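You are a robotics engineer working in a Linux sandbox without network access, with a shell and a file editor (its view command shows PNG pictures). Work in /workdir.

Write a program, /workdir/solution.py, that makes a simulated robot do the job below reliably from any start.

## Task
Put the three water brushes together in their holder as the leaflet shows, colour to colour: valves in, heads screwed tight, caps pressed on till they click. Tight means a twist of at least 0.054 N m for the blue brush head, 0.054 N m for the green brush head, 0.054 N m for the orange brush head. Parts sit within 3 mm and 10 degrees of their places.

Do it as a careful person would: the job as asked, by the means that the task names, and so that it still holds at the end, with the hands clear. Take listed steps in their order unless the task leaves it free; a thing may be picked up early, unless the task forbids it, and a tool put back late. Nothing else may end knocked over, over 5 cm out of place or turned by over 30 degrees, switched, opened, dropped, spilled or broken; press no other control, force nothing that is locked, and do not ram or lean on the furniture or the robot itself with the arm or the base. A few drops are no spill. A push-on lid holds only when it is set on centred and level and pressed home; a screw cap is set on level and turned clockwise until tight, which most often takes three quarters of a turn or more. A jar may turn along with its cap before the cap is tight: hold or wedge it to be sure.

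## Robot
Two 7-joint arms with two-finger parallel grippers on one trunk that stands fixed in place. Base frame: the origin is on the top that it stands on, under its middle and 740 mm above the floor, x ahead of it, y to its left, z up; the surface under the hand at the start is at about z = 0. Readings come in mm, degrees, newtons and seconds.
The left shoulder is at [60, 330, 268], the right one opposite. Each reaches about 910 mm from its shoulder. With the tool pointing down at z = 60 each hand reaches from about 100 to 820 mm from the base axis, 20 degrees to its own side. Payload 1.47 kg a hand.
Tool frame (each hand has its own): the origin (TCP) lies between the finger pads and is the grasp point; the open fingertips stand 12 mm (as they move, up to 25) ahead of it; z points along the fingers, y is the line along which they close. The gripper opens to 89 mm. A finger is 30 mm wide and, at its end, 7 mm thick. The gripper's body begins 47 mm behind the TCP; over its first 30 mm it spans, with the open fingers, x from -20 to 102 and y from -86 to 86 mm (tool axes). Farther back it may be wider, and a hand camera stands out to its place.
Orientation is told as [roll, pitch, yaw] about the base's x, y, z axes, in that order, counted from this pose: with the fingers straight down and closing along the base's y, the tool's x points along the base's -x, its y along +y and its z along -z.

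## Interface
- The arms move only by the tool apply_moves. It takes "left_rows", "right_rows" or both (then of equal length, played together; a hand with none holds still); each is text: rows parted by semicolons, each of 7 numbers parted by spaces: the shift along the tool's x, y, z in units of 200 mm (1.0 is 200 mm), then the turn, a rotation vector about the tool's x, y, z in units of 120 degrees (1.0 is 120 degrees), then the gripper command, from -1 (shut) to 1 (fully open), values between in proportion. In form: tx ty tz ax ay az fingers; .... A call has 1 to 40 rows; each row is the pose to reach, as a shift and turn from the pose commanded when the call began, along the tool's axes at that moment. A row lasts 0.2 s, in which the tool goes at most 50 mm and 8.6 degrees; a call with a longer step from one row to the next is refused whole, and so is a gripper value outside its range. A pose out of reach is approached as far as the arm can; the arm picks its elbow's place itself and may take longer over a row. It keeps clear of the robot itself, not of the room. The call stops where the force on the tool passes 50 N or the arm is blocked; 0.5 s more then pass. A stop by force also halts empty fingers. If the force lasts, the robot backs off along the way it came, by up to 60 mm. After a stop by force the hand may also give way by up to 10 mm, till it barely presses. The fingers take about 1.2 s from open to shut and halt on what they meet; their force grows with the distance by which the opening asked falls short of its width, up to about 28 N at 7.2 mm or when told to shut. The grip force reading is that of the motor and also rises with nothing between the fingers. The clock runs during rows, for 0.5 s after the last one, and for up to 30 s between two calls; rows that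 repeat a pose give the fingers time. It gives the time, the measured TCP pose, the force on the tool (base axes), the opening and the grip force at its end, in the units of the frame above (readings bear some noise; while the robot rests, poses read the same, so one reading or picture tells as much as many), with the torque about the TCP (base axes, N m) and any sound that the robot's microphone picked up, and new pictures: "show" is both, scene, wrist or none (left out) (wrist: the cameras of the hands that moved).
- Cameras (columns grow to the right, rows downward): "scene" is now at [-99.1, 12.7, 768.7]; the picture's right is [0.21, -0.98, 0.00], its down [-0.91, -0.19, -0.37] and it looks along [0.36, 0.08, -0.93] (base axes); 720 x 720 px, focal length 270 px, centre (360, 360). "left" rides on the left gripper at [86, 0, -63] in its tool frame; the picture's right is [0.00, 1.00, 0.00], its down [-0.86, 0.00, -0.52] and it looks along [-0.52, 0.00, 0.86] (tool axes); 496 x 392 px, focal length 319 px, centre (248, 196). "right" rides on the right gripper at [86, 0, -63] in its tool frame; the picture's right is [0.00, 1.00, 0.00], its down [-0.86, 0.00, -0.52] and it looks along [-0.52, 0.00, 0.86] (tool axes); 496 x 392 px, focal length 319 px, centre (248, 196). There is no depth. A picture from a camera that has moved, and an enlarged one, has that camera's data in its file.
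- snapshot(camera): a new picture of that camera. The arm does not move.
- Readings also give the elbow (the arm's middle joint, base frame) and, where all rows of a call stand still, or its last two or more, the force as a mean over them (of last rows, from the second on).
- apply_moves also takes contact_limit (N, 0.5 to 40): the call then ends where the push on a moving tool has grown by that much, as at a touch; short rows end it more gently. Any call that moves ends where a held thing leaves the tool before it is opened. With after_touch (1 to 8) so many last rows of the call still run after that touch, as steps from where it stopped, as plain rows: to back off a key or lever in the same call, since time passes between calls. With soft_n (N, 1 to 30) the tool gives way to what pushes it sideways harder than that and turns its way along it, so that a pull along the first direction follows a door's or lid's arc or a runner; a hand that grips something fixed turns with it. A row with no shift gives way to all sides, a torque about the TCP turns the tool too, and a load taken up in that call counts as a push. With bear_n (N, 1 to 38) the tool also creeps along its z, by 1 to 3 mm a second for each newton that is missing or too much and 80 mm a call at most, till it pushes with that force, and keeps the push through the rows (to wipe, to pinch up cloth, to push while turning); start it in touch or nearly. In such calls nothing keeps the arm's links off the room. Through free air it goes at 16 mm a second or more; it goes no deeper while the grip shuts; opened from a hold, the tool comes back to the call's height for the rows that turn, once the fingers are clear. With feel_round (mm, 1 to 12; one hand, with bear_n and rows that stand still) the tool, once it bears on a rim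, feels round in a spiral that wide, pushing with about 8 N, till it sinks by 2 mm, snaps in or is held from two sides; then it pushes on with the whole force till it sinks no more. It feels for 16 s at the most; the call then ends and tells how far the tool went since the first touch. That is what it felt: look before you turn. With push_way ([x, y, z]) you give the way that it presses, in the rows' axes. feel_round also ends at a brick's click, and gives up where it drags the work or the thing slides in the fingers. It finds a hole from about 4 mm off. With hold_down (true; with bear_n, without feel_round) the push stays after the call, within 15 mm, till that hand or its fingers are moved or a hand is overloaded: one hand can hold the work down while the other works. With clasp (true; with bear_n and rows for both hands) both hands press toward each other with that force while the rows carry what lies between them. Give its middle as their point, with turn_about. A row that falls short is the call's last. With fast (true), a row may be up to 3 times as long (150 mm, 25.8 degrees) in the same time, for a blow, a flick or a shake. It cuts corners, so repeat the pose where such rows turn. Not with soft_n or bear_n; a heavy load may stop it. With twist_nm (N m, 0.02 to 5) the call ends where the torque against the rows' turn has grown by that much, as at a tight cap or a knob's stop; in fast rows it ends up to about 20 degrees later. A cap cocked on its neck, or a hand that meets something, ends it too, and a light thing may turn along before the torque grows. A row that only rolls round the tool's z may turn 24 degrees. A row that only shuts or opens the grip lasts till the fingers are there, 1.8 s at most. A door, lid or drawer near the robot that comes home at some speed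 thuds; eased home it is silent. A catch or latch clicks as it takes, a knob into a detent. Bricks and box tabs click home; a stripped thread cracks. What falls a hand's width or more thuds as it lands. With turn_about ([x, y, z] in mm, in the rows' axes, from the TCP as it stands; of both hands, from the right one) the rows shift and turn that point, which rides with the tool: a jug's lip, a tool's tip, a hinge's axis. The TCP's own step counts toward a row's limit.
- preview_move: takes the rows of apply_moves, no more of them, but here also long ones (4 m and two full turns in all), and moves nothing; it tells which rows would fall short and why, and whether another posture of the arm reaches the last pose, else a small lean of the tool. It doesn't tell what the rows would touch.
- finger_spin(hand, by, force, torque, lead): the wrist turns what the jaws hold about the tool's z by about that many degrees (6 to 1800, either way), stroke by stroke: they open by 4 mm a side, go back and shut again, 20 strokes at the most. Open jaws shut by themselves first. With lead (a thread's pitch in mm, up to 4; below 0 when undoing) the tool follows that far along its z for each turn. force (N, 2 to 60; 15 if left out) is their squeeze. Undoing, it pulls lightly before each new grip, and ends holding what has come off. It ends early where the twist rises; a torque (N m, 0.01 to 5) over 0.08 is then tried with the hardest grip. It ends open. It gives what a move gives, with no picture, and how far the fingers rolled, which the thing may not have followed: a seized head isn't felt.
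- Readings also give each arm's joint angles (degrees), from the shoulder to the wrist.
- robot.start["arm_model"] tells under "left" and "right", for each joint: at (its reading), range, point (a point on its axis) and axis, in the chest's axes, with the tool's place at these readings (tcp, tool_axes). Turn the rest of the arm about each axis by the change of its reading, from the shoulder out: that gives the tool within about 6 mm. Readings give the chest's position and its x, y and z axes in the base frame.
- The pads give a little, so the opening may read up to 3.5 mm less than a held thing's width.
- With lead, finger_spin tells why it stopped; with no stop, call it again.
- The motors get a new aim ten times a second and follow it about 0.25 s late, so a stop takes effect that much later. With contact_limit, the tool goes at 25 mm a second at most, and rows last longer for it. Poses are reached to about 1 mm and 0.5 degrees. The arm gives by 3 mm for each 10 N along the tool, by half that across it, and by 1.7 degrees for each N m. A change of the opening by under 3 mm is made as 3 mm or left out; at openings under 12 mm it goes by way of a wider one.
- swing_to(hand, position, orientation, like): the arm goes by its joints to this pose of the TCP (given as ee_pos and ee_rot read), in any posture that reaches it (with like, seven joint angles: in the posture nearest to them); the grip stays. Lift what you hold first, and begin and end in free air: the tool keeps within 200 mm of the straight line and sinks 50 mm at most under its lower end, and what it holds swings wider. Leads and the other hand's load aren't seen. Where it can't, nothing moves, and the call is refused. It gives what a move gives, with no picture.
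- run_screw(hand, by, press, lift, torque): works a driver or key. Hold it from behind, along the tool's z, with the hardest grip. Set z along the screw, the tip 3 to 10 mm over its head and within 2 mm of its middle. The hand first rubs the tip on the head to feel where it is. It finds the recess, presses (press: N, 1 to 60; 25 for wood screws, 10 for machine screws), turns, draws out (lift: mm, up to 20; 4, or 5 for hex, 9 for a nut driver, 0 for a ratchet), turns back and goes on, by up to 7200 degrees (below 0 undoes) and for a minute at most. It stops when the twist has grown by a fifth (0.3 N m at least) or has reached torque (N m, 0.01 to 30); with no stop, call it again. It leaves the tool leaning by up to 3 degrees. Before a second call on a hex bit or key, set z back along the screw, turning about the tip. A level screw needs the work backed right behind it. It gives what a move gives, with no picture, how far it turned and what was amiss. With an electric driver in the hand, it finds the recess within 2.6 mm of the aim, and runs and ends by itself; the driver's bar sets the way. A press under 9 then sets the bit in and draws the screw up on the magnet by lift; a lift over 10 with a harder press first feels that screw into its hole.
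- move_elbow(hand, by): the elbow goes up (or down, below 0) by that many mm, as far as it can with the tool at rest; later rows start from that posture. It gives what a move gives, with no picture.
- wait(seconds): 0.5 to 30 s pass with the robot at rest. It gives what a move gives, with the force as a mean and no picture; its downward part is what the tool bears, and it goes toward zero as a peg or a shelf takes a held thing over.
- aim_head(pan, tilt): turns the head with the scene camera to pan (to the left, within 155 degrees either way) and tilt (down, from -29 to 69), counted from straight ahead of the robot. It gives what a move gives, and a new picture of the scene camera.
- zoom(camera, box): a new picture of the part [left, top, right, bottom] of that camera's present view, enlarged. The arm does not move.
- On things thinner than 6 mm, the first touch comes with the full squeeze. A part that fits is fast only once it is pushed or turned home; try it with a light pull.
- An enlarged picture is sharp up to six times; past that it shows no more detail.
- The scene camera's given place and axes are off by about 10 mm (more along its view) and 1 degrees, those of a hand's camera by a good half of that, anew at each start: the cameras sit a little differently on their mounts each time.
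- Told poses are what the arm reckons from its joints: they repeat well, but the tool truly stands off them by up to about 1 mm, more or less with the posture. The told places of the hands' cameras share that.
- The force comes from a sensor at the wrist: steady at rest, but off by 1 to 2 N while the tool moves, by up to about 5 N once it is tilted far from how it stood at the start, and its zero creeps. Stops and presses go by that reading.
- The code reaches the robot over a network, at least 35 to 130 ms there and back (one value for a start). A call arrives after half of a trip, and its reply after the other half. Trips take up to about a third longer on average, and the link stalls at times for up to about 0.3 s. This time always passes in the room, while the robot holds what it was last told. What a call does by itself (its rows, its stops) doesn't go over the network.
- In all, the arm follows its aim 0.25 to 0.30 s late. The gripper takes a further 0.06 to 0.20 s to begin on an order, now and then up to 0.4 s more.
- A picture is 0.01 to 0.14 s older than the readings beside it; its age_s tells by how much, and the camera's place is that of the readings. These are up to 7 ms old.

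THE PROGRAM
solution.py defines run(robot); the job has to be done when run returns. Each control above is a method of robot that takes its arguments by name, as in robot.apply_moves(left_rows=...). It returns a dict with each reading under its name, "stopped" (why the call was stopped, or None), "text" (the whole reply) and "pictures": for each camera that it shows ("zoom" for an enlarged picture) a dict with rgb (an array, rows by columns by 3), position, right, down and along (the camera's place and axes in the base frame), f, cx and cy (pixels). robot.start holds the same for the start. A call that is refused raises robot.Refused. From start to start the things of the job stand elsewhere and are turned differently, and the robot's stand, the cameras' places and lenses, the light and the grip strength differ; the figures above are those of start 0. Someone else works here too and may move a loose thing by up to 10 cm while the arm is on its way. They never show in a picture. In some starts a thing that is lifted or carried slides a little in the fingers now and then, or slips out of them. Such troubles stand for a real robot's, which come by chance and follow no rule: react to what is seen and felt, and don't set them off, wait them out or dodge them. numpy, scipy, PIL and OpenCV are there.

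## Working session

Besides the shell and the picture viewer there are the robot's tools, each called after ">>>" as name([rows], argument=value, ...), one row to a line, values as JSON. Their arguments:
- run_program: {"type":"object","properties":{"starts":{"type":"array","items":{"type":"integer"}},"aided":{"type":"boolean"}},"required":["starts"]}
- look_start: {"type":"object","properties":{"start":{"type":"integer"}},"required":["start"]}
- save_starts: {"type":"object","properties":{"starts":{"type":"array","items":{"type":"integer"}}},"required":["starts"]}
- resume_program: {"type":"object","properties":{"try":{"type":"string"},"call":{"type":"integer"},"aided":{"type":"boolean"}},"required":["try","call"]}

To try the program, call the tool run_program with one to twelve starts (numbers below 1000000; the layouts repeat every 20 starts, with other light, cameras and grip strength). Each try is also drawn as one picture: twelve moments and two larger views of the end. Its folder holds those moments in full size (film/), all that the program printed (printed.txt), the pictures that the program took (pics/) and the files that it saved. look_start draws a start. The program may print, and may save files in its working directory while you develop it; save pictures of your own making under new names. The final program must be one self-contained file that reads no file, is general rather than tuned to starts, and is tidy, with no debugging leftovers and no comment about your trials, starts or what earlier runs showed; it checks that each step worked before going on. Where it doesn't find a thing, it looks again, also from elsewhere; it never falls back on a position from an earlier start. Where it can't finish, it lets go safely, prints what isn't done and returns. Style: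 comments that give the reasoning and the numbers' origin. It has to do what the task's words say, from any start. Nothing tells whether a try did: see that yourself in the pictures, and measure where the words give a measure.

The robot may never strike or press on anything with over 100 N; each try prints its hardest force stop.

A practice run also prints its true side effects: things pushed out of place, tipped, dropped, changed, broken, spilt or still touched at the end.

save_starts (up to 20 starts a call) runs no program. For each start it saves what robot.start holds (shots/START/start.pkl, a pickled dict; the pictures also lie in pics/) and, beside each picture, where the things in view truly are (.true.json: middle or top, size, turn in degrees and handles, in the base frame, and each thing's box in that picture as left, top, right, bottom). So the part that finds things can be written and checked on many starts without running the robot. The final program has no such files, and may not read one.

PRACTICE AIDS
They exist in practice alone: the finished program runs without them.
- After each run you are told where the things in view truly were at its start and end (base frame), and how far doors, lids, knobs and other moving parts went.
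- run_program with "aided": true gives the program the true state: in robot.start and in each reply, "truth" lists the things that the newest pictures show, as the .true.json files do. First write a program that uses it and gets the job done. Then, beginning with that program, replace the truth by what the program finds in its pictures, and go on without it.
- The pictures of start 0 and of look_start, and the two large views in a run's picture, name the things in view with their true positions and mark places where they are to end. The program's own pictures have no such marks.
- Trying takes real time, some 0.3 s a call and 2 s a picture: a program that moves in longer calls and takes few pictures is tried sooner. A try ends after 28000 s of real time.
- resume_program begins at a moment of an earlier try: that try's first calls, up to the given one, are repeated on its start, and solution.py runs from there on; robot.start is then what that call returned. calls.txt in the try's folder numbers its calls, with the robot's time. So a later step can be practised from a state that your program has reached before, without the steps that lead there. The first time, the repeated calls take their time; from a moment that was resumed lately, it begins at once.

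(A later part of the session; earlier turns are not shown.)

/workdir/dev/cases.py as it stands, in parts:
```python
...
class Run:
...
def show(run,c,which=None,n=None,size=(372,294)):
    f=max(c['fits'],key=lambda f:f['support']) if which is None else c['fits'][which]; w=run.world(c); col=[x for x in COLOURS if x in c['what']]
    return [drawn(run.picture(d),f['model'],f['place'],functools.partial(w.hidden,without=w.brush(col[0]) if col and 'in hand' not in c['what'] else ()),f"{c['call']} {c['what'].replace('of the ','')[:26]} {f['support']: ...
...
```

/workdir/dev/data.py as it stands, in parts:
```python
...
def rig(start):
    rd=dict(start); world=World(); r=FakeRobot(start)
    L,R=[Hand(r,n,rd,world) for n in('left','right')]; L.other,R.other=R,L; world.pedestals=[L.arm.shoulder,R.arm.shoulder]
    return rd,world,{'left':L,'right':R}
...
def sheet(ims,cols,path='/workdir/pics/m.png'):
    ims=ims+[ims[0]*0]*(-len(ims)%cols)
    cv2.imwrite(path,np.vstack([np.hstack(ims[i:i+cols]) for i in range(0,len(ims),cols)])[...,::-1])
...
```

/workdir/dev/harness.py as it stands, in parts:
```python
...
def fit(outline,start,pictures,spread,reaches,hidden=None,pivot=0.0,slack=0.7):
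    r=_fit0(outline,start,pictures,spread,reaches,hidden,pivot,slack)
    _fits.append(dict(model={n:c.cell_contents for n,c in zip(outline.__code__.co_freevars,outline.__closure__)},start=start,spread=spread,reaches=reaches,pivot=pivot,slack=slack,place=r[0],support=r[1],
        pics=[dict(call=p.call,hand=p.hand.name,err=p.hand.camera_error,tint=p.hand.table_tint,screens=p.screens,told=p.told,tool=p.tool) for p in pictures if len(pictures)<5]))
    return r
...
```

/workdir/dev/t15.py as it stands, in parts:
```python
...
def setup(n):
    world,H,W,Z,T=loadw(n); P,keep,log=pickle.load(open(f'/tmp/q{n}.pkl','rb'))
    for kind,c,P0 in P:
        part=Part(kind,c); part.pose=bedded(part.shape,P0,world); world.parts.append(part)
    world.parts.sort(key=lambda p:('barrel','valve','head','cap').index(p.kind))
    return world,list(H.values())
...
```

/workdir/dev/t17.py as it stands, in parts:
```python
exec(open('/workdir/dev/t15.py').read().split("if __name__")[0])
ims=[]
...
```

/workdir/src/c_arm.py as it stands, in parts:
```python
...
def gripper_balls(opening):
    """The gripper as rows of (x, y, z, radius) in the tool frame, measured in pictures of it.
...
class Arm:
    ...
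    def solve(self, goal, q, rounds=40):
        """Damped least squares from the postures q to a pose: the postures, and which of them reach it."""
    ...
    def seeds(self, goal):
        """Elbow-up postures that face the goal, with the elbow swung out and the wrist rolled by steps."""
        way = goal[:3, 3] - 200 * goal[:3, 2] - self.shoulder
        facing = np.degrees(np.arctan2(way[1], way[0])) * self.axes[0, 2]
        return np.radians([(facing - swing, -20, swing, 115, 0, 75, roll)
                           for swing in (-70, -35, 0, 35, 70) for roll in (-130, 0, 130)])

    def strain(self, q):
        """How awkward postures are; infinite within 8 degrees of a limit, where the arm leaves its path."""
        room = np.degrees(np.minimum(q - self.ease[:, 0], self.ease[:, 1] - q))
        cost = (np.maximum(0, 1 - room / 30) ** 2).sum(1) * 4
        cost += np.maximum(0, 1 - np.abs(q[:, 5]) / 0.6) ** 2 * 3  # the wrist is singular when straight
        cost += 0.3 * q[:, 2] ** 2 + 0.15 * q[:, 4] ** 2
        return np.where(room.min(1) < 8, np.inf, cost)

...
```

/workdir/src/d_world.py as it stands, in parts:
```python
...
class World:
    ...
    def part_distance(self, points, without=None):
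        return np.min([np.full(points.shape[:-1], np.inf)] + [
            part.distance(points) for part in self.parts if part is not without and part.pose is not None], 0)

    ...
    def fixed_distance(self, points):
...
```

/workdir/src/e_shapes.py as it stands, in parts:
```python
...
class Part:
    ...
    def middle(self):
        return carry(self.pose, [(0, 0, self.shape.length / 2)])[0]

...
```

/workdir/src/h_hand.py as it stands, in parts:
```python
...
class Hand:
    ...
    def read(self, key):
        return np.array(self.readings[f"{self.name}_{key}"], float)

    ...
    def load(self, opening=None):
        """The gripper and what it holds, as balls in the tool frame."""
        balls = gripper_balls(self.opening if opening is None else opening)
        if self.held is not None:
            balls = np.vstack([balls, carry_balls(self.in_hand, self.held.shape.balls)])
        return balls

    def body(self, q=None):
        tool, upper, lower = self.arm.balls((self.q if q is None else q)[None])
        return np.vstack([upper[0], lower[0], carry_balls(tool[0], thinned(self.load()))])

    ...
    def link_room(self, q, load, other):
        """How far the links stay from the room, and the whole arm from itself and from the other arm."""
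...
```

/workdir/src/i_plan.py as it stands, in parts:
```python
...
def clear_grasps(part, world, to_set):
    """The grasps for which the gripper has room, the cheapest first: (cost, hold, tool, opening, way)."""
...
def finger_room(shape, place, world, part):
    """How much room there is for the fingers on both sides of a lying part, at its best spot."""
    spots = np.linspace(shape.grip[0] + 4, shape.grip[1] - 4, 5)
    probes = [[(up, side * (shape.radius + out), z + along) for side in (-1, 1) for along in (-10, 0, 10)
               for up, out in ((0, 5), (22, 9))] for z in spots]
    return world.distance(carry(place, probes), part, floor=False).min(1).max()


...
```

View /workdir/pics/m.png

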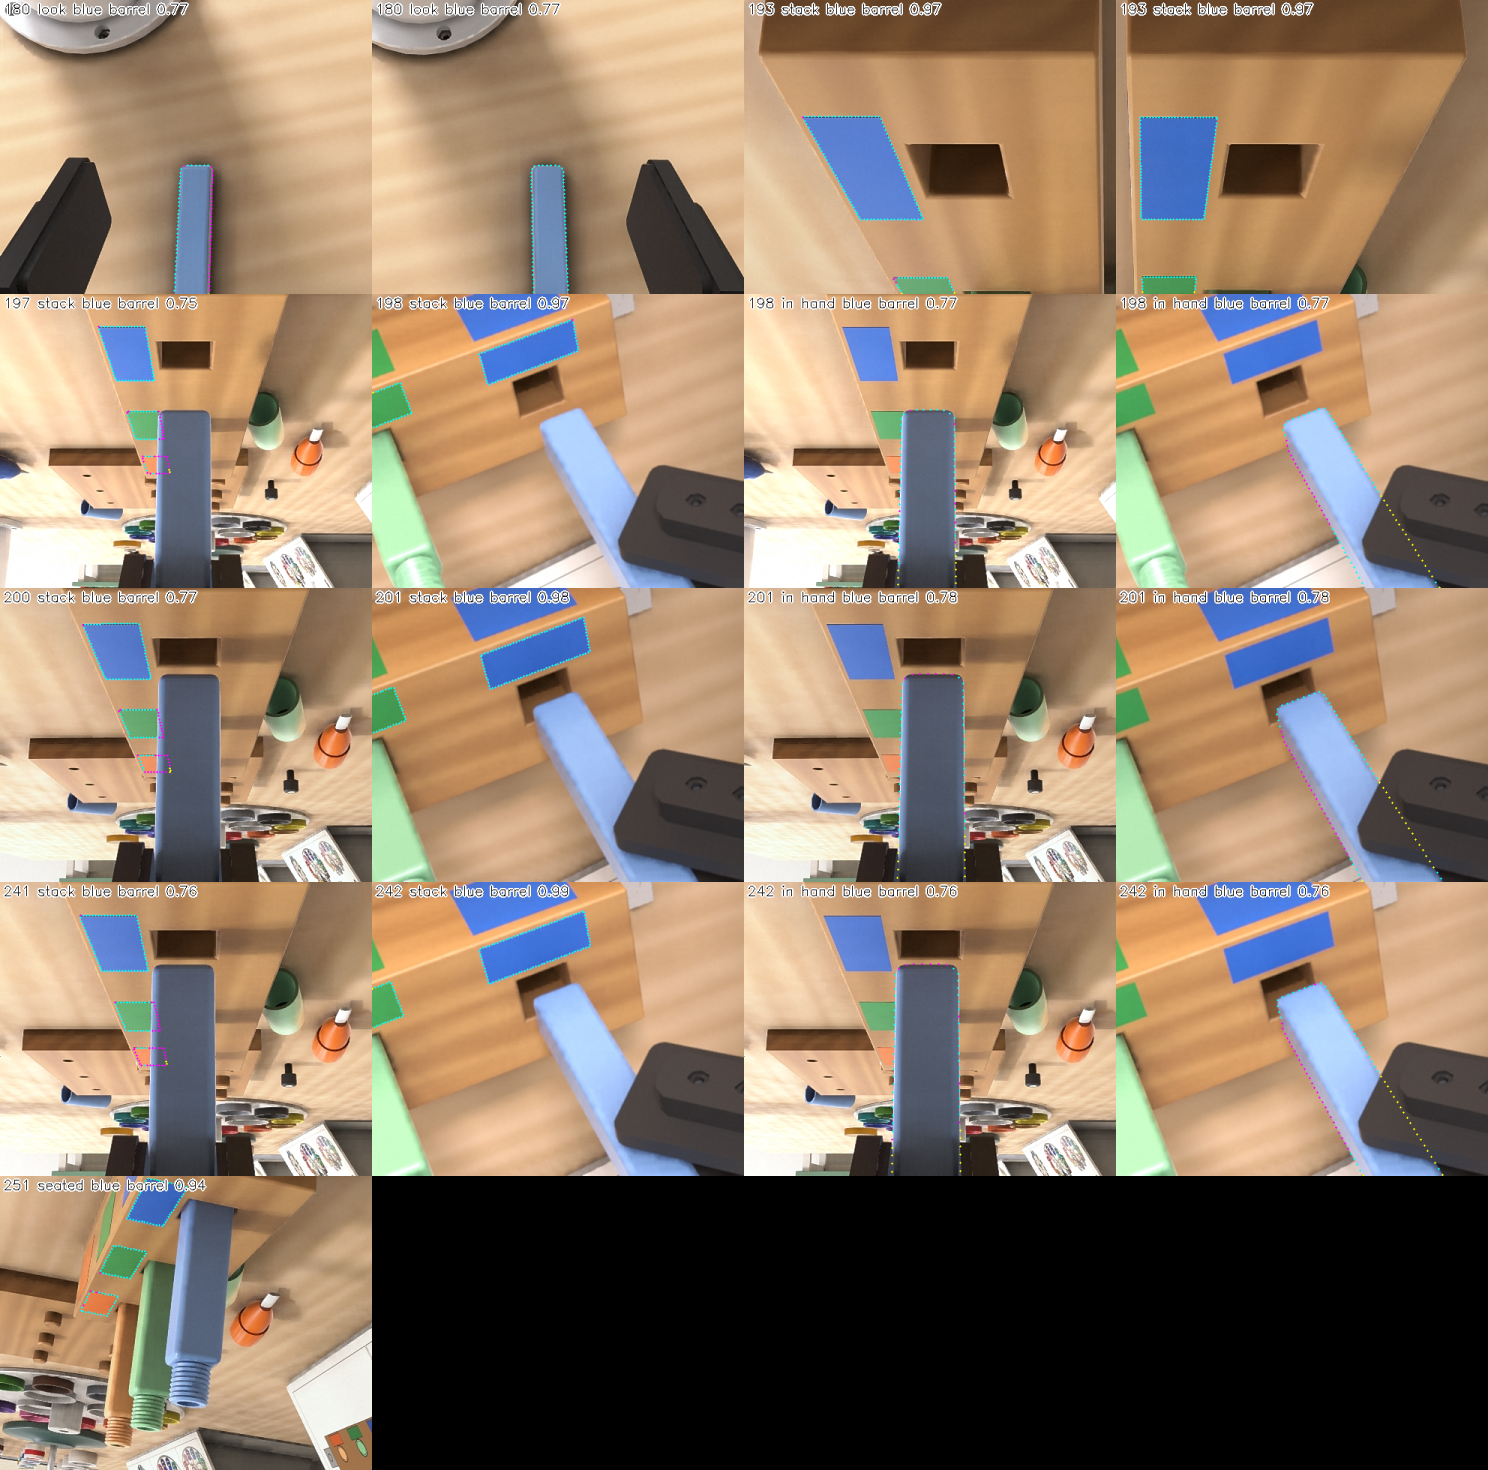

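```bash
cd /workdir; export OMP_NUM_THREADS=1; cat > /tmp/y.py <<'E'
exec(open('/workdir/dev/cases.py').read())
ims=[]
for n in (0,3,4,5):
    run=Run(f'017_start{n}'); seen=set()
    for c in run.cases:
        if c['what'].startswith('stack') and c['kw']['support']<0.35 and (c['what'],c['kw']['by']) not in seen:
            seen.add((c['what'],c['kw']['by'])); ims+=show(run,c,which=-1,n=1); print(n,c['call'],c['what'],c['kw']['by'],len(c['fits'][-1]['pics']),round(c['kw']['support'],2))
sheet(ims[:16],4)
E
python /tmp/y.py;  grep -h '^\*' runs/017_start[034]/log.txt | grep ' cap' | grep -v 'peck\|look\|aside' | sed 's/support=/s=/; s/moved=/m=/; s/turned=/t=/; s/, /,/g' | cut -c1-110 | head -60
```

```text
0 778 stack orange cap right 2 0.0
3 641 stack green cap left 2 0.0
3 739 stack blue cap left 2 0.0
4 119 stack orange barrel left 1 0.0
4 162 stack orange barrel right 1 0.31
4 594 stack orange cap right 2 0.0
4 691 stack green cap left 1 0.13
5 1082 stack green head left 1 0.19
* stack orange cap by=right s=0.0 m=[0.0,0.0,0.0] t=[0.0,0.0,0.0]
* stack orange cap by=left s=0.6 m=[0.31,0.22,1.07] t=[-0.26,-0.23,-3.56]
* stack orange cap by=left s=0.77 m=[0.01,-0.02,-0.15] t=[0.03,-0.04,-0.01]
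* stack orange cap by=right s=0.65 m=[-1.1,-0.76,-0.3] t=[0.29,0.68,-2.28]
* in hand orange cap n=2 s=0.64 m=[-0.04,-0.23,0.15] t=[0.24,-0.38,0.0]
* stack orange cap by=left s=0.84 m=[0.03,-0.0,-0.16] t=[0.03,-0.04,0.04]
* stack orange cap by=right s=0.65 m=[-1.09,-0.97,0.04] t=[0.48,0.9,-1.3]
* in hand orange cap n=2 s=0.64 m=[-0.25,-0.0,-0.0] t=[-0.05,0.23,-0.0]
* seated orange cap height=1.61 s=0.88 off=[0.78,-0.76] tilt=0.38
* seated orange cap height=-0.12 s=0.82 off=[-0.14,0.95] tilt=0.2
* stack blue cap by=right s=0.67 m=[-0.79,1.18,0.64] t=[-0.31,-0.15,-4.3]
* stack blue cap by=right s=0.85 m=[-0.16,-0.14,-0.04] t=[-0.02,0.01,0.03]
* stack blue cap by=left s=0.81 m=[1.29,-0.03,-0.06] t=[0.13,0.14,0.0]
* in hand blue cap n=2 s=0.76 m=[-2.0,-0.1,0.8] t=[-0.06,-0.19,-0.01]
* stack blue cap by=right s=0.8 m=[0.02,-0.04,0.02] t=[-0.01,-0.0,0.0]
* stack blue cap by=left s=0.8 m=[1.49,0.04,0.16] t=[0.15,0.18,-0.22]
* in hand blue cap n=2 s=0.82 m=[0.34,-0.11,0.08] t=[-0.1,-0.39,0.0]
* seated blue cap height=1.5 s=0.86 off=[0.18,0.04] tilt=0.21
* seated blue cap height=0.05 s=0.97 off=[0.01,0.29] tilt=0.52
* stack orange cap by=right s=0.56 m=[0.22,0.06,1.34] t=[0.3,0.29,-1.93]
* stack orange cap by=right s=0.7 m=[-0.02,0.01,-0.07] t=[0.0,-0.0,0.0]
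* stack orange cap by=left s=0.82 m=[0.72,1.11,-0.16] t=[0.07,-0.08,0.17]
* in hand orange cap n=2 s=0.63 m=[1.15,-0.23,-0.58] t=[-0.08,0.09,-0.01]
* stack orange cap by=right s=0.69 m=[-0.01,-0.01,-0.01] t=[-0.0,-0.0,-0.01]
* stack orange cap by=left s=0.79 m=[0.7,1.51,0.17] t=[0.01,-0.33,0.21]
* in hand orange cap n=2 s=0.6 m=[-0.2,0.31,-0.13] t=[0.71,0.9,0.0]
* seated orange cap height=1.44 s=0.65 off=[0.95,-0.96] tilt=1.25
* seated orange cap height=-0.32 s=0.92 off=[0.14,0.21] tilt=0.47
* stack green cap by=left s=0.0 m=[0.0,0.0,0.0] t=[0.0,-0.0,0.0]
* stack green cap by=right s=0.58 m=[1.41,-0.58,1.31] t=[-0.34,0.37,-1.22]
* stack green cap by=right s=0.61 m=[-0.08,-0.17,-0.24] t=[-0.02,0.01,0.02]
* stack green cap by=left s=0.68 m=[-1.5,0.62,-1.1] t=[0.41,0.08,0.66]
* in hand green cap n=2 s=0.7 m=[-0.63,0.53,0.07] t=[0.03,-0.01,0.02]
* stack green cap by=right s=0.63 m=[-0.04,0.1,-0.2] t=[0.01,0.0,0.01]
* stack green cap by=left s=0.63 m=[-1.54,0.29,-0.82] t=[0.52,-0.0,-1.74]
* in hand green cap n=2 s=0.63 m=[-0.38,-0.75,0.3] t=[-0.51,0.46,0.0]
* seated green cap height=1.94 s=0.92 off=[-0.35,-0.54] tilt=0.24
* seated green cap height=-0.07 s=0.95 off=[-0.02,-0.27] tilt=0.46
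* stack blue cap by=left s=0.0 m=[0.0,0.0,0.0] t=[0.0,-0.0,0.0]
* stack blue cap by=right s=0.67 m=[1.58,-0.4,1.36] t=[-0.18,0.24,0.29]
* stack blue cap by=right s=0.81 m=[-0.11,0.24,-0.12] t=[0.03,0.01,-0.02]
* stack blue cap by=left s=0.83 m=[-0.85,-1.41,0.3] t=[-0.25,-0.07,2.13]
* in hand blue cap n=2 s=0.67 m=[1.07,-0.18,-0.57] t=[-0.12,-1.39,0.01]
* stack blue cap by=right s=0.81 m=[0.01,-0.09,0.07] t=[-0.01,0.0,0.0]
* stack blue cap by=left s=0.84 m=[-0.98,-1.19,0.41] t=[-0.24,-0.13,3.97]
* in hand blue cap n=2 s=0.64 m=[-0.37,0.04,0.08] t=[-0.13,0.06,0.01]
* stack orange cap by=right s=0.0 m=[0.0,0.0,0.0] t=[0.0,0.0,0.0]
* stack orange cap by=left s=0.77 m=[0.18,0.65,1.09] t=[0.06,0.02,4.73]
* stack orange cap by=left s=0.88 m=[-0.28,0.04,0.15] t=[0.01,0.03,-0.01]
* stack orange cap by=right s=0.65 m=[1.3,-0.86,0.05] t=[-0.48,0.09,0.64]
* in hand orange cap n=2 s=0.73 m=[-0.24,-0.53,-0.19] t=[-0.77,-0.16,-0.04]
* stack orange cap by=left s=0.83 m=[0.2,-0.06,0.07] t=[-0.01,-0.02,-0.03]
* stack orange cap by=right s=0.66 m=[1.66,-0.86,0.56] t=[-0.38,0.08,1.73]
* in hand orange cap n=2 s=0.67 m=[0.22,-0.03,0.22] t=[-0.29,-0.19,-0.04]
* seated orange cap height=0.88 s=0.91 off=[0.18,0.78] tilt=0.38
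* seated orange cap height=-0.33 s=0.88 off=[0.05,0.18] tilt=0.31
* stack green cap by=left s=0.42 m=[0.74,1.43,1.09] t=[-0.03,-0.02,-1.71]
* stack green cap by=left s=0.13 m=[-0.18,0.01,-0.05] t=[0.0,0.02,-0.02]
* stack green cap by=left s=0.65 m=[-0.13,-0.72,1.18] t=[0.1,-0.07,-1.92]
* stack green cap by=left s=0.55 m=[-0.34,0.05,-0.08] t=[0.01,0.06,-0.03]
```

View /workdir/pics/m.png

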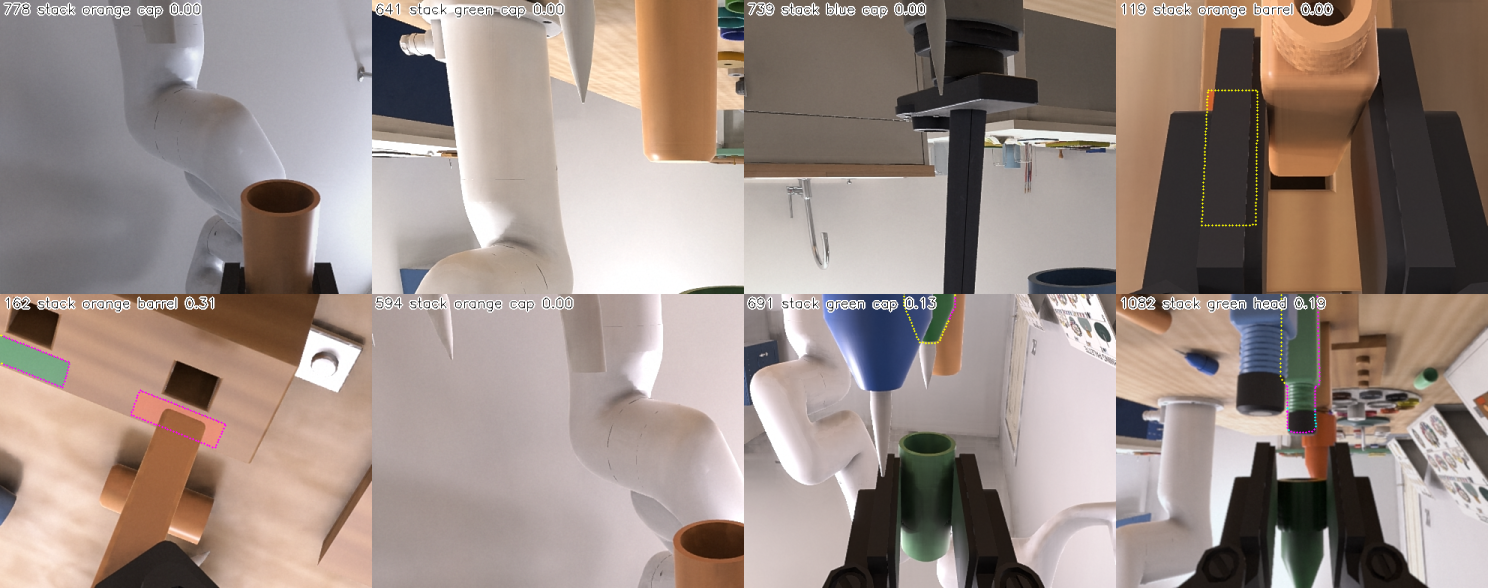

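```bash
cd /workdir; sleep 420; cat /tmp/r1.txt /tmp/r2.txt; for n in 3 0 5 4; do echo == $n; grep 'NOWAY\|MISM' /tmp/replay/017_start$n/log.txt | uniq -c | cut -c1-200; tail -1 /tmp/replay/017_start$n/log.txt | cut -c1-60; done
```

```text
Setback: there is no clear way for the arm
Setback: there is no clear way for the arm
Not done: blue cap
cpu 212 MB 479
Setback: there is no clear way for the arm
Setback: the place for the green head is not seen well
Not done: orange head, orange cap
cpu 448 MB 591
== 3
      5 * NOWAY right [[81.0, 13.0, -2.0, 127.0, -93.0, 48.0, -46.0], [-2.0, -35.0, -0.0, 105.0, -0.0, 110.0, -2.0]] [34.0, 175.0] ['from_above', 'go_to', 'park', 'travel']
cpu 212 MB 479
== 0
      1 * NOWAY left [[-6.0, -33.0, 24.0, 158.0, 18.0, 87.0, 113.0], [95.0, -11.0, 51.0, 154.0, -18.0, 87.0, 152.0]] [101.0, 49.0] ['close_picture', 'take_view', 'go_to', 'travel']
      1 * NOWAY left [[-44.0, -45.0, 28.0, 154.0, 16.0, 81.0, 150.0], [84.0, -16.0, 51.0, 165.0, -13.0, 65.0, 154.0]] [19.0, 41.0] ['pick', 'look_before_touching', 'go_to', 'travel']
      2 * NOWAY right [[62.0, 42.0, 14.0, 79.0, -20.0, 103.0, -12.0], [-2.0, -35.0, -0.0, 105.0, -0.0, 110.0, -2.0]] [3.0, 175.0] ['take_view', 'go_to', 'park', 'travel']
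      1 * NOWAY left [[-6.0, -34.0, 24.0, 158.0, 18.0, 87.0, 113.0], [96.0, -11.0, 51.0, 154.0, -18.0, 87.0, 152.0]] [103.0, 49.0] ['close_picture', 'take_view', 'go_to', 'travel']
      1 * NOWAY right [[-2.0, -34.0, -0.0, 105.0, -0.0, 110.0, -2.0], [-20.0, -47.0, 109.0, 75.0, 4.0, 109.0, -87.0]] [188.0, 20.0] ['set_in', 'post_observer', 'take_view', 'travel']
Done: valve of the blue brush
== 5
      1 * NOWAY right [[-2.0, -35.0, -0.0, 105.0, 0.0, 110.0, -2.0], [81.0, -19.0, -5.0, 152.0, -65.0, 33.0, -25.0]] [188.0, 10.0] ['set_in', 'post_observer', 'take_view', 'travel']
      1 * NOWAY right [[-2.0, -35.0, -0.0, 105.0, 0.0, 110.0, -2.0], [39.0, -24.0, 34.0, 150.0, -44.0, 25.0, 1.0]] [188.0, 25.0] ['set_in', 'post_observer', 'take_view', 'travel']
      1 * NOWAY right [[-2.0, -35.0, -0.0, 105.0, 0.0, 110.0, -2.0], [54.0, -26.0, 18.0, 165.0, -113.0, 19.0, 14.0]] [188.0, 31.0] ['set_in', 'post_observer', 'take_view', 'travel']
      1 * NOWAY right [[-2.0, -35.0, -0.0, 105.0, 0.0, 110.0, -2.0], [30.0, -24.0, 68.0, 172.0, -123.0, 51.0, 126.0]] [188.0, 34.0] ['set_in', 'post_observer', 'take_view', 'travel']
      1 * NOWAY left [[-2.0, -34.0, -0.0, 105.0, 0.0, 110.0, -2.0], [55.0, -39.0, 25.0, 150.0, -24.0, 78.0, -126.0]] [113.0, 8.0] ['set_in', 'post_observer', 'take_view', 'travel']
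      5 * NOWAY left [[70.0, 29.0, 3.0, 108.0, -42.0, 95.0, -29.0], [-2.0, -34.0, -0.0, 105.0, -0.0, 110.0, -2.0]] [36.0, 134.0] ['from_above', 'go_to', 'park', 'travel']
cpu 448 MB 591
== 4
  #29 snapshot right
```

```bash
cd /workdir; export OMP_NUM_THREADS=1; cat > dev/st.py <<'E'
exec(open('/workdir/dev/data.py').read())
def states(run,d=None):
    out=[]; path=f'/tmp/replay/{run}/states.pkl' if os.path.exists(f'/tmp/replay/{run}/states.pkl') else f'/workdir/runs/{run}/states.pkl'
    with open(path,'rb') as f:
        while True:
            try: out.append(pickle.load(f))
            except Exception: break
    start=pickle.load(open(f'/workdir/runs/{run}/calls.pkl','rb'))[2]
    for p in start['pictures'].values(): p['rgb']=cv2.imdecode(p['rgb'],1)
    for s in out: s['start']=start
    return out
def restore(s):
    rd,world,H=rig(s['start']); rd.update(s['readings']); world.__dict__.update(s['world'])
    for k,c,P,seated,fails in s['parts']:
        p=Part(k,c); p.pose,p.seated,p.failures=P,seated,fails; world.parts.append(p)
    for n,held,ih in s['hands']:
        H[n].held=None if held is None else world.parts[held]; H[n].in_hand=ih; H[n].aim=H[n].tool
    return world,H
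def plan_picture(world,centre,r=150,size=450):
    g=np.linspace(r,-r,size); X,Y=np.meshgrid(centre[0]+g,centre[1]+g,indexing='ij'); P=np.dstack([X,Y,np.full_like(X,8)])
    return np.dstack([(world.fixed_distance(P)<0)*120+60,(world.part_distance(P)<0)*190+60,np.full_like(X,60)]).astype(np.uint8)
E
cat > /tmp/y.py <<'E'
exec(open('/workdir/dev/st.py').read())
ims=[]
for s in states('017_start5'):
    if s['what']=='drag':
        w,H=restore(s); p=w.parts[s['kw']['part']]; print(s['call'],p,p.middle.round(),round(p.yaw),round(finger_room(p.shape,p.pose,w,p),1),len(clear_grasps(p,w,False)))
        ims.append(plan_picture(w,(430,-190),120,240))
sheet(ims,6)
E
python /tmp/y.py; grep -B4 'does not take' runs/017_start5/log.txt | head -6 | cut -c1-220
```

```text
97 orange head [ 442. -171.    8.] 97 -0.4 0
139 orange head [ 441. -176.    8.] 102 -0.5 0
188 orange head [ 443. -174.    8.] 103 -2.8 0
239 orange head [ 443. -166.    8.] 104 -4.6 0
288 orange head [ 439. -156.    8.] 71 -1.4 0
332 orange head [ 444. -164.    8.] 87 0.7 0
383 orange head [ 439. -158.    8.] 71 -1.4 0
386 orange head [ 439. -158.    8.] 71 -1.4 0
389 orange head [ 439. -158.    8.] 71 -1.4 0
646 orange head [ 439. -158.    8.] 71 -1.4 0
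691 orange head [ 461. -169.    8.] 71 -4.1 0
734 orange head [ 441. -163.    8.] 67 -1.1 0
777 orange head [ 441. -165.    8.] 68 -1.1 0
821 orange head [ 440. -167.    8.] 71 -1.3 0
866 orange head [ 440. -168.    8.] 72 -1.1 0
910 orange head [ 439. -170.    8.] 72 -1.3 0
931 orange head [ 460. -180.    8.] 72 -5.2 0
975 orange head [ 461. -178.    8.] 74 -6.4 0
* drag orange head stroke=[21.36, -49.4, -0.0]
  #384 t794 swing_ r [424.9, -172.7, 99.8] [-0.2, 0.1, -18.7] F [-0.1, -0.6, 0.4] Tz 0.01 w 88.8 q [18, -2, 5, 142, 0, 40, -138] {'like': [42.4, -1.7, -19.1, 142.2, -0.9, 39.4, -137.5]}  
  #385 t795 swing_ r [425.0, -172.5, 100.0] [-0.2, 0.1, -18.7] F [0.2, -0.5, 0.4] Tz 0.02 w 88.8 q [18, -2, 5, 142, 0, 40, -138] {'like': [42.4, -1.7, -19.1, 142.2, -0.9, 39.4, -137.5]}  
  #386 t796 swing_ r [424.9, -172.5, 100.0] [-0.2, 0.1, -18.7] F [0.2, -0.4, 0.4] Tz 0.01 w 88.8 q [18, -2, 5, 142, 0, 40, -138] {'like': [42.4, -1.7, -19.1, 142.2, -0.9, 39.4, -137.5]}  
Setback: the arm does not take the posture that was planned
* drag orange head stroke=[21.36, -49.4, -0.0]
```

View /workdir/pics/m.png

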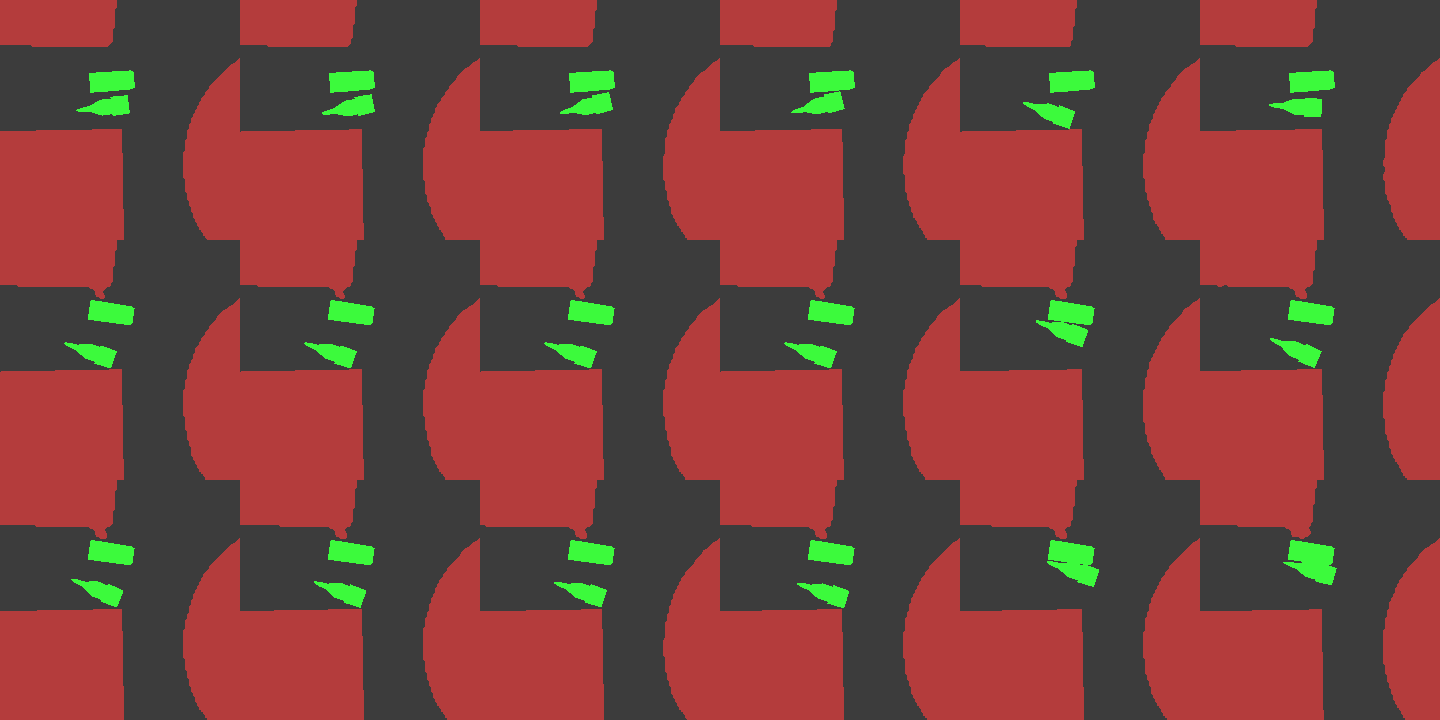

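```bash
cd /workdir; export OMP_NUM_THREADS=1; cat > /tmp/y.py <<'E'
exec(open('/workdir/dev/t15.py').read().split('def one')[0]); exec(open('/workdir/dev/st.py').read().split('\n',1)[1])
ims=[]
for n,name in ((5,'orange head'),(6,'orange head'),(6,'blue head'),(6,'green cap'),(7,'green barrel'),(10,'orange head'),(12,'green head'),(15,'green cap'),(0,'green head'),(0,'blue head')):
    w,hands=setup(n); p=[p for p in w.parts if str(p)==name][0]
    im=plan_picture(w,p.middle,110,300); cv2.putText(im,f'{n} {name} {len(clear_grasps(p,w,False))}',(4,16),0,.55,(255,255,255),1); ims.append(cv2.copyMakeBorder(im,2,2,2,2,0))
sheet(ims,5)
E
python /tmp/y.py;  grep -n 'green head' runs/017_start0/log.txt | cut -c1-200 | head; grep -n 'Done: orange head' -A12 runs/017_start0/log.txt | cut -c1-150
```

```text
1085:Not done: green head, green cap
801:Done: orange head
802-Setback: there is no clear way for the arm
803-Setback: there is no clear way for the arm
804-Setback: there is no clear way for the arm
805-Setback: there is no clear way for the arm
806-Setback: there is no clear way for the arm
807-Setback: there is no clear way for the arm
808-  #691 t1411 swing_ r [310.4, -103.5, 125.3] [-46.2, -31.2, -170.9] F [0.1, 0.7, 0.1] Tz 0.09 w 88.4 q [-2, 1, 14, 144, 51, 72, -16] {'like': [-8.
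809-  #692 t1414 swing_ r [374.6, -119.7, 103.3] [0.2, 52.9, -45.9] F [0.1, 1.0, 0.6] Tz 0.11 w 88.4 q [-17, 19, 29, 127, 36, 72, -144] {'like': [-18.
810-  #693 t1415 apply_ r [392.7, -101.5, 103.2] [0.1, 52.8, -46.0] F [0.2, 0.6, 0.3] Tz 0.11 w 88.4 q [-15, 22, 29, 123, 36, 72, -142]   ['hardest pr
811-  #694 zoom right
812-  #695 t1416 apply_ r [355.7, -136.5, 103.2] [0.1, 52.8, -46.0] F [0.2, 0.8, 0.1] Tz 0.11 w 88.4 q [-19, 15, 28, 132, 36, 73, -147]   ['hardest pr
813-  #696 zoom right
```

View /workdir/pics/m.png

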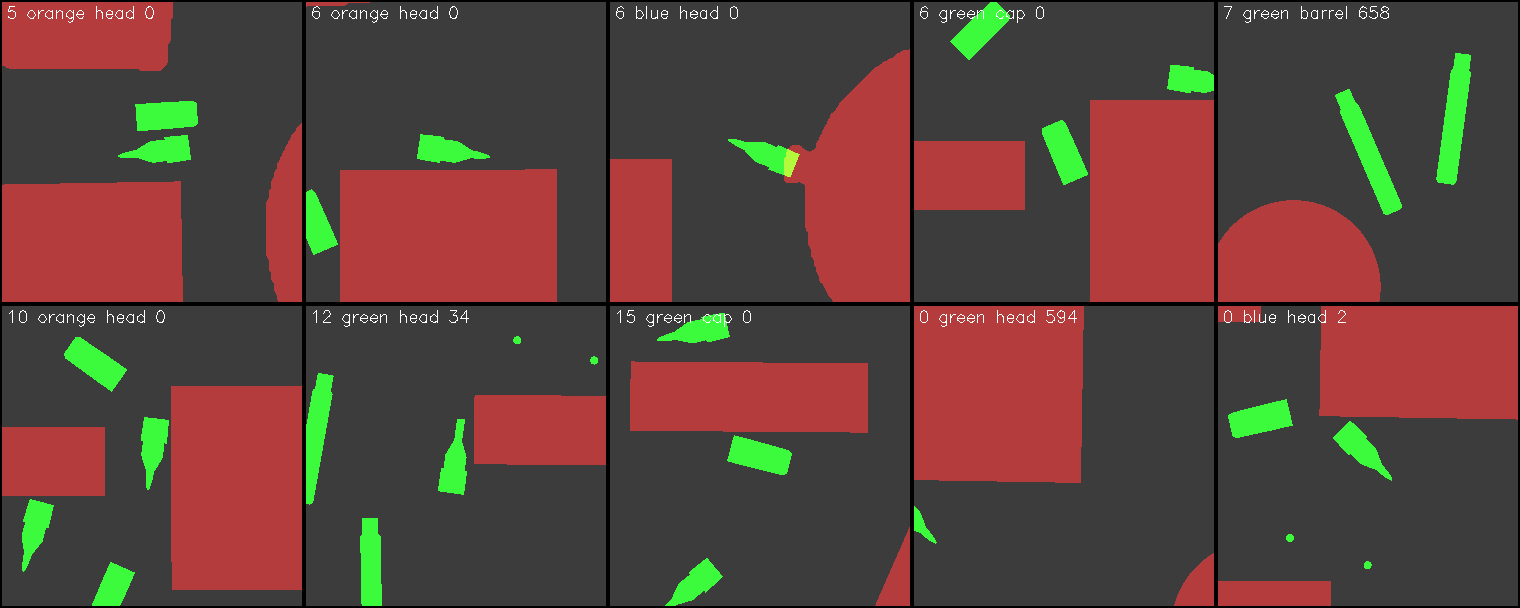

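```bash
cd /workdir; export OMP_NUM_THREADS=1; grep -h -B5 '^\* twist' runs/017_start[45]/log.txt | grep '#' | sed -E 's/ q \[[^]]*\]//; s/\(.* hand\)//; s/; the comm.*//; s/ t[0-9]+ / /' | cut -c1-215 | head -16
cat > /tmp/y.py <<'E'
exec(open('/workdir/dev/t15.py').read().split('def one')[0])
for n,name in ((7,'green barrel'),(12,'green head')):
    w,hands=setup(n); p=[p for p in w.parts if str(p)==name][0]; G=clear_grasps(p,w,False); print(n,w.walls,len(G))
    for cost,k,tool,op,way in G[::max(1,len(G)//5)]:
        for h in hands:
            q,ok=h.arm.solve(tool,h.arm.seeds(tool)); q=q[ok]
            if len(q):
                r=h.link_room(q,gripper_balls(op),h.other.body(h.other.home)); s=h.arm.strain(q); i=np.argmax(np.where(np.isfinite(s),r,-999)); print('  ',h.name,tool[:3,3].round(),tool[:3,2].round(2),np.degrees(q[i]).round(),round(r[i]),s[i].round(1))
E
python /tmp/y.py
```

```text
  #437 apply_ l [315.0, 32.0, 122.7] [0.9, 0.4, -25.2] F [-0.3, -0.4, -0.1] Tz 0.0 w 33.6   
  #438 apply_ l [315.1, 32.0, 123.0] [0.4, -0.6, 54.8] F [-0.3, -0.3, 0.3] Tz -0.02 w 34.0   
  #439 apply_ l [315.2, 32.1, 123.0] [0.4, -0.6, 54.7] F [-0.3, -0.4, 0.2] Tz 0.0 w 20.3   
  #440 apply_ l [315.7, 31.9, 122.9] [0.7, -0.3, 9.8] F [-0.1, -0.5, 0.4] Tz 0.09 w 19.6 {'twist_nm': 0.12} stopped in row 24 : the torque grew by the amount asked
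  #495 apply_ l [314.7, 89.6, 123.6] [0.5, 0.1, -25.2] F [-0.4, -0.6, 0.2] Tz 0.0 w 34.4   
  #496 apply_ l [314.6, 89.8, 123.2] [0.2, -0.2, 55.1] F [-0.4, -0.6, 0.2] Tz -0.01 w 34.4   
  #497 apply_ l [314.5, 89.7, 123.2] [0.2, -0.2, 55.0] F [-0.5, -0.6, 0.1] Tz 0.0 w 19.9   
  #498 apply_ l [314.9, 89.6, 123.2] [0.3, -0.3, 25.7] F [-0.3, -0.7, 0.3] Tz 0.0 w 20.3 {'twist_nm': 0.12} stopped in row 16 : the torque grew by the amount asked
  #554 apply_ r [316.0, 147.9, 122.8] [0.9, -0.5, 54.5] F [0.0, 0.6, 0.6] Tz -0.01 w 34.4   
  #555 apply_ r [315.8, 147.8, 121.8] [-0.3, -0.9, 134.6] F [-0.2, 0.5, 0.5] Tz -0.02 w 34.4   
  #556 apply_ r [316.0, 147.6, 123.3] [-0.4, -0.9, 134.5] F [-0.1, 0.3, 1.0] Tz -0.01 w 20.3   
  #557 apply_ r [315.8, 147.2, 123.2] [-0.2, -0.7, 115.1] F [-0.3, 0.4, 1.1] Tz -0.01 w 20.3 {'twist_nm': 0.12} stopped in row 12 : the torque grew by the amount asked
  #1143 apply_ r [364.2, 139.4, 124.3] [1.1, 0.1, 44.6] F [0.6, 0.5, -0.4] Tz 0.01 w 34.3   
  #1144 apply_ r [363.8, 139.2, 124.1] [0.4, -0.9, 124.8] F [0.9, 0.5, -0.1] Tz 0.01 w 34.3   
  #1145 apply_ r [363.7, 139.4, 123.8] [0.5, -0.9, 124.7] F [0.8, 0.7, 0.1] Tz 0.01 w 20.5   
  #1146 apply_ r [364.4, 140.3, 123.8] [0.3, -1.0, 113.5] F [1.2, 1.3, -0.2] Tz 0.05 w 20.5 {'twist_nm': 0.12} stopped in row 7 : the torque grew by the amount asked
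7 [696. 488.] 658
   left [152. 273.  30.] [-0.46 -0.2  -0.87] [  46.  -38.  -60.  179.  -25.   55. -136.] -84 inf
   right [152. 273.  30.] [-0.46 -0.2  -0.87] [  47.   70.   50.   62.  -22.   81. -117.] -38 0.3
   left [179. 284.  29.] [-0.65 -0.28 -0.71] [  83.  -18.  -93.  163.   -4.   59. -156.] -41 2.0
   right [126. 261.  29.] [ 0.24  0.1  -0.97] [ 61.  40.  31. 102. -49.  45.  97.] -94 0.2
   left [162. 277.  26.] [ 0.8   0.34 -0.5 ] [ 83. -97. 132. 173.  73. 109.  99.] -34 inf
   right [162. 277.  26.] [ 0.8   0.34 -0.5 ] [ 74.  47.  27. 104. -99.  70. 140.] -79 0.5
   left [124. 260.  32.] [-0.46 -0.2  -0.87] [-34. -57.  67. 180.  61.  86.  -9.] -20 inf
   right [124. 260.  32.] [-0.46 -0.2  -0.87] [51. 60. 39. 72. -9. 74. 59.] -55 0.1
   left [114. 256.  29.] [ 0.8   0.34 -0.5 ] [ 32. -22. 110. 172.  -1.  57. 156.] -37 3.7
   right [114. 256.  29.] [ 0.8   0.34 -0.5 ] [ 78.  46.  28. 107. -95.  74. 143.] -82 0.5
12 [704. 588.] 34
   right [262. 296.  29.] [ 0.24 -0.03 -0.97] [ 54.  55.  34.  76. -48.  62. 109.] -13 0.2
   left [262. 296.  29.] [ 0.24 -0.03 -0.97] [  89.   73.  -94.  178.  -80.  -75. -101.] -21 inf
   right [262. 296.  29.] [ 0.24 -0.03 -0.97] [ 76.  49.  -1.  78. -18.  52. -85.] -36 0.0
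   right [262. 296.  29.] [ 0.24 -0.03 -0.97] [ 54.  55.  34.  76. -48.  62. 109.] -13 0.2
   right [270. 295.  33.] [ 0.24 -0.03 -0.97] [ 53.  55.  34.  76. -48.  62. 108.] -7 0.2
   right [270. 295.  33.] [ 0.24 -0.03 -0.97] [ 53.  55.  34.  76. -48.  62. 108.] -7 0.2
   right [269. 289.  32.] [ 0.28  0.21 -0.94] [ 45.  48.  35.  95. -61.  40. -56.] -25 0.3
```

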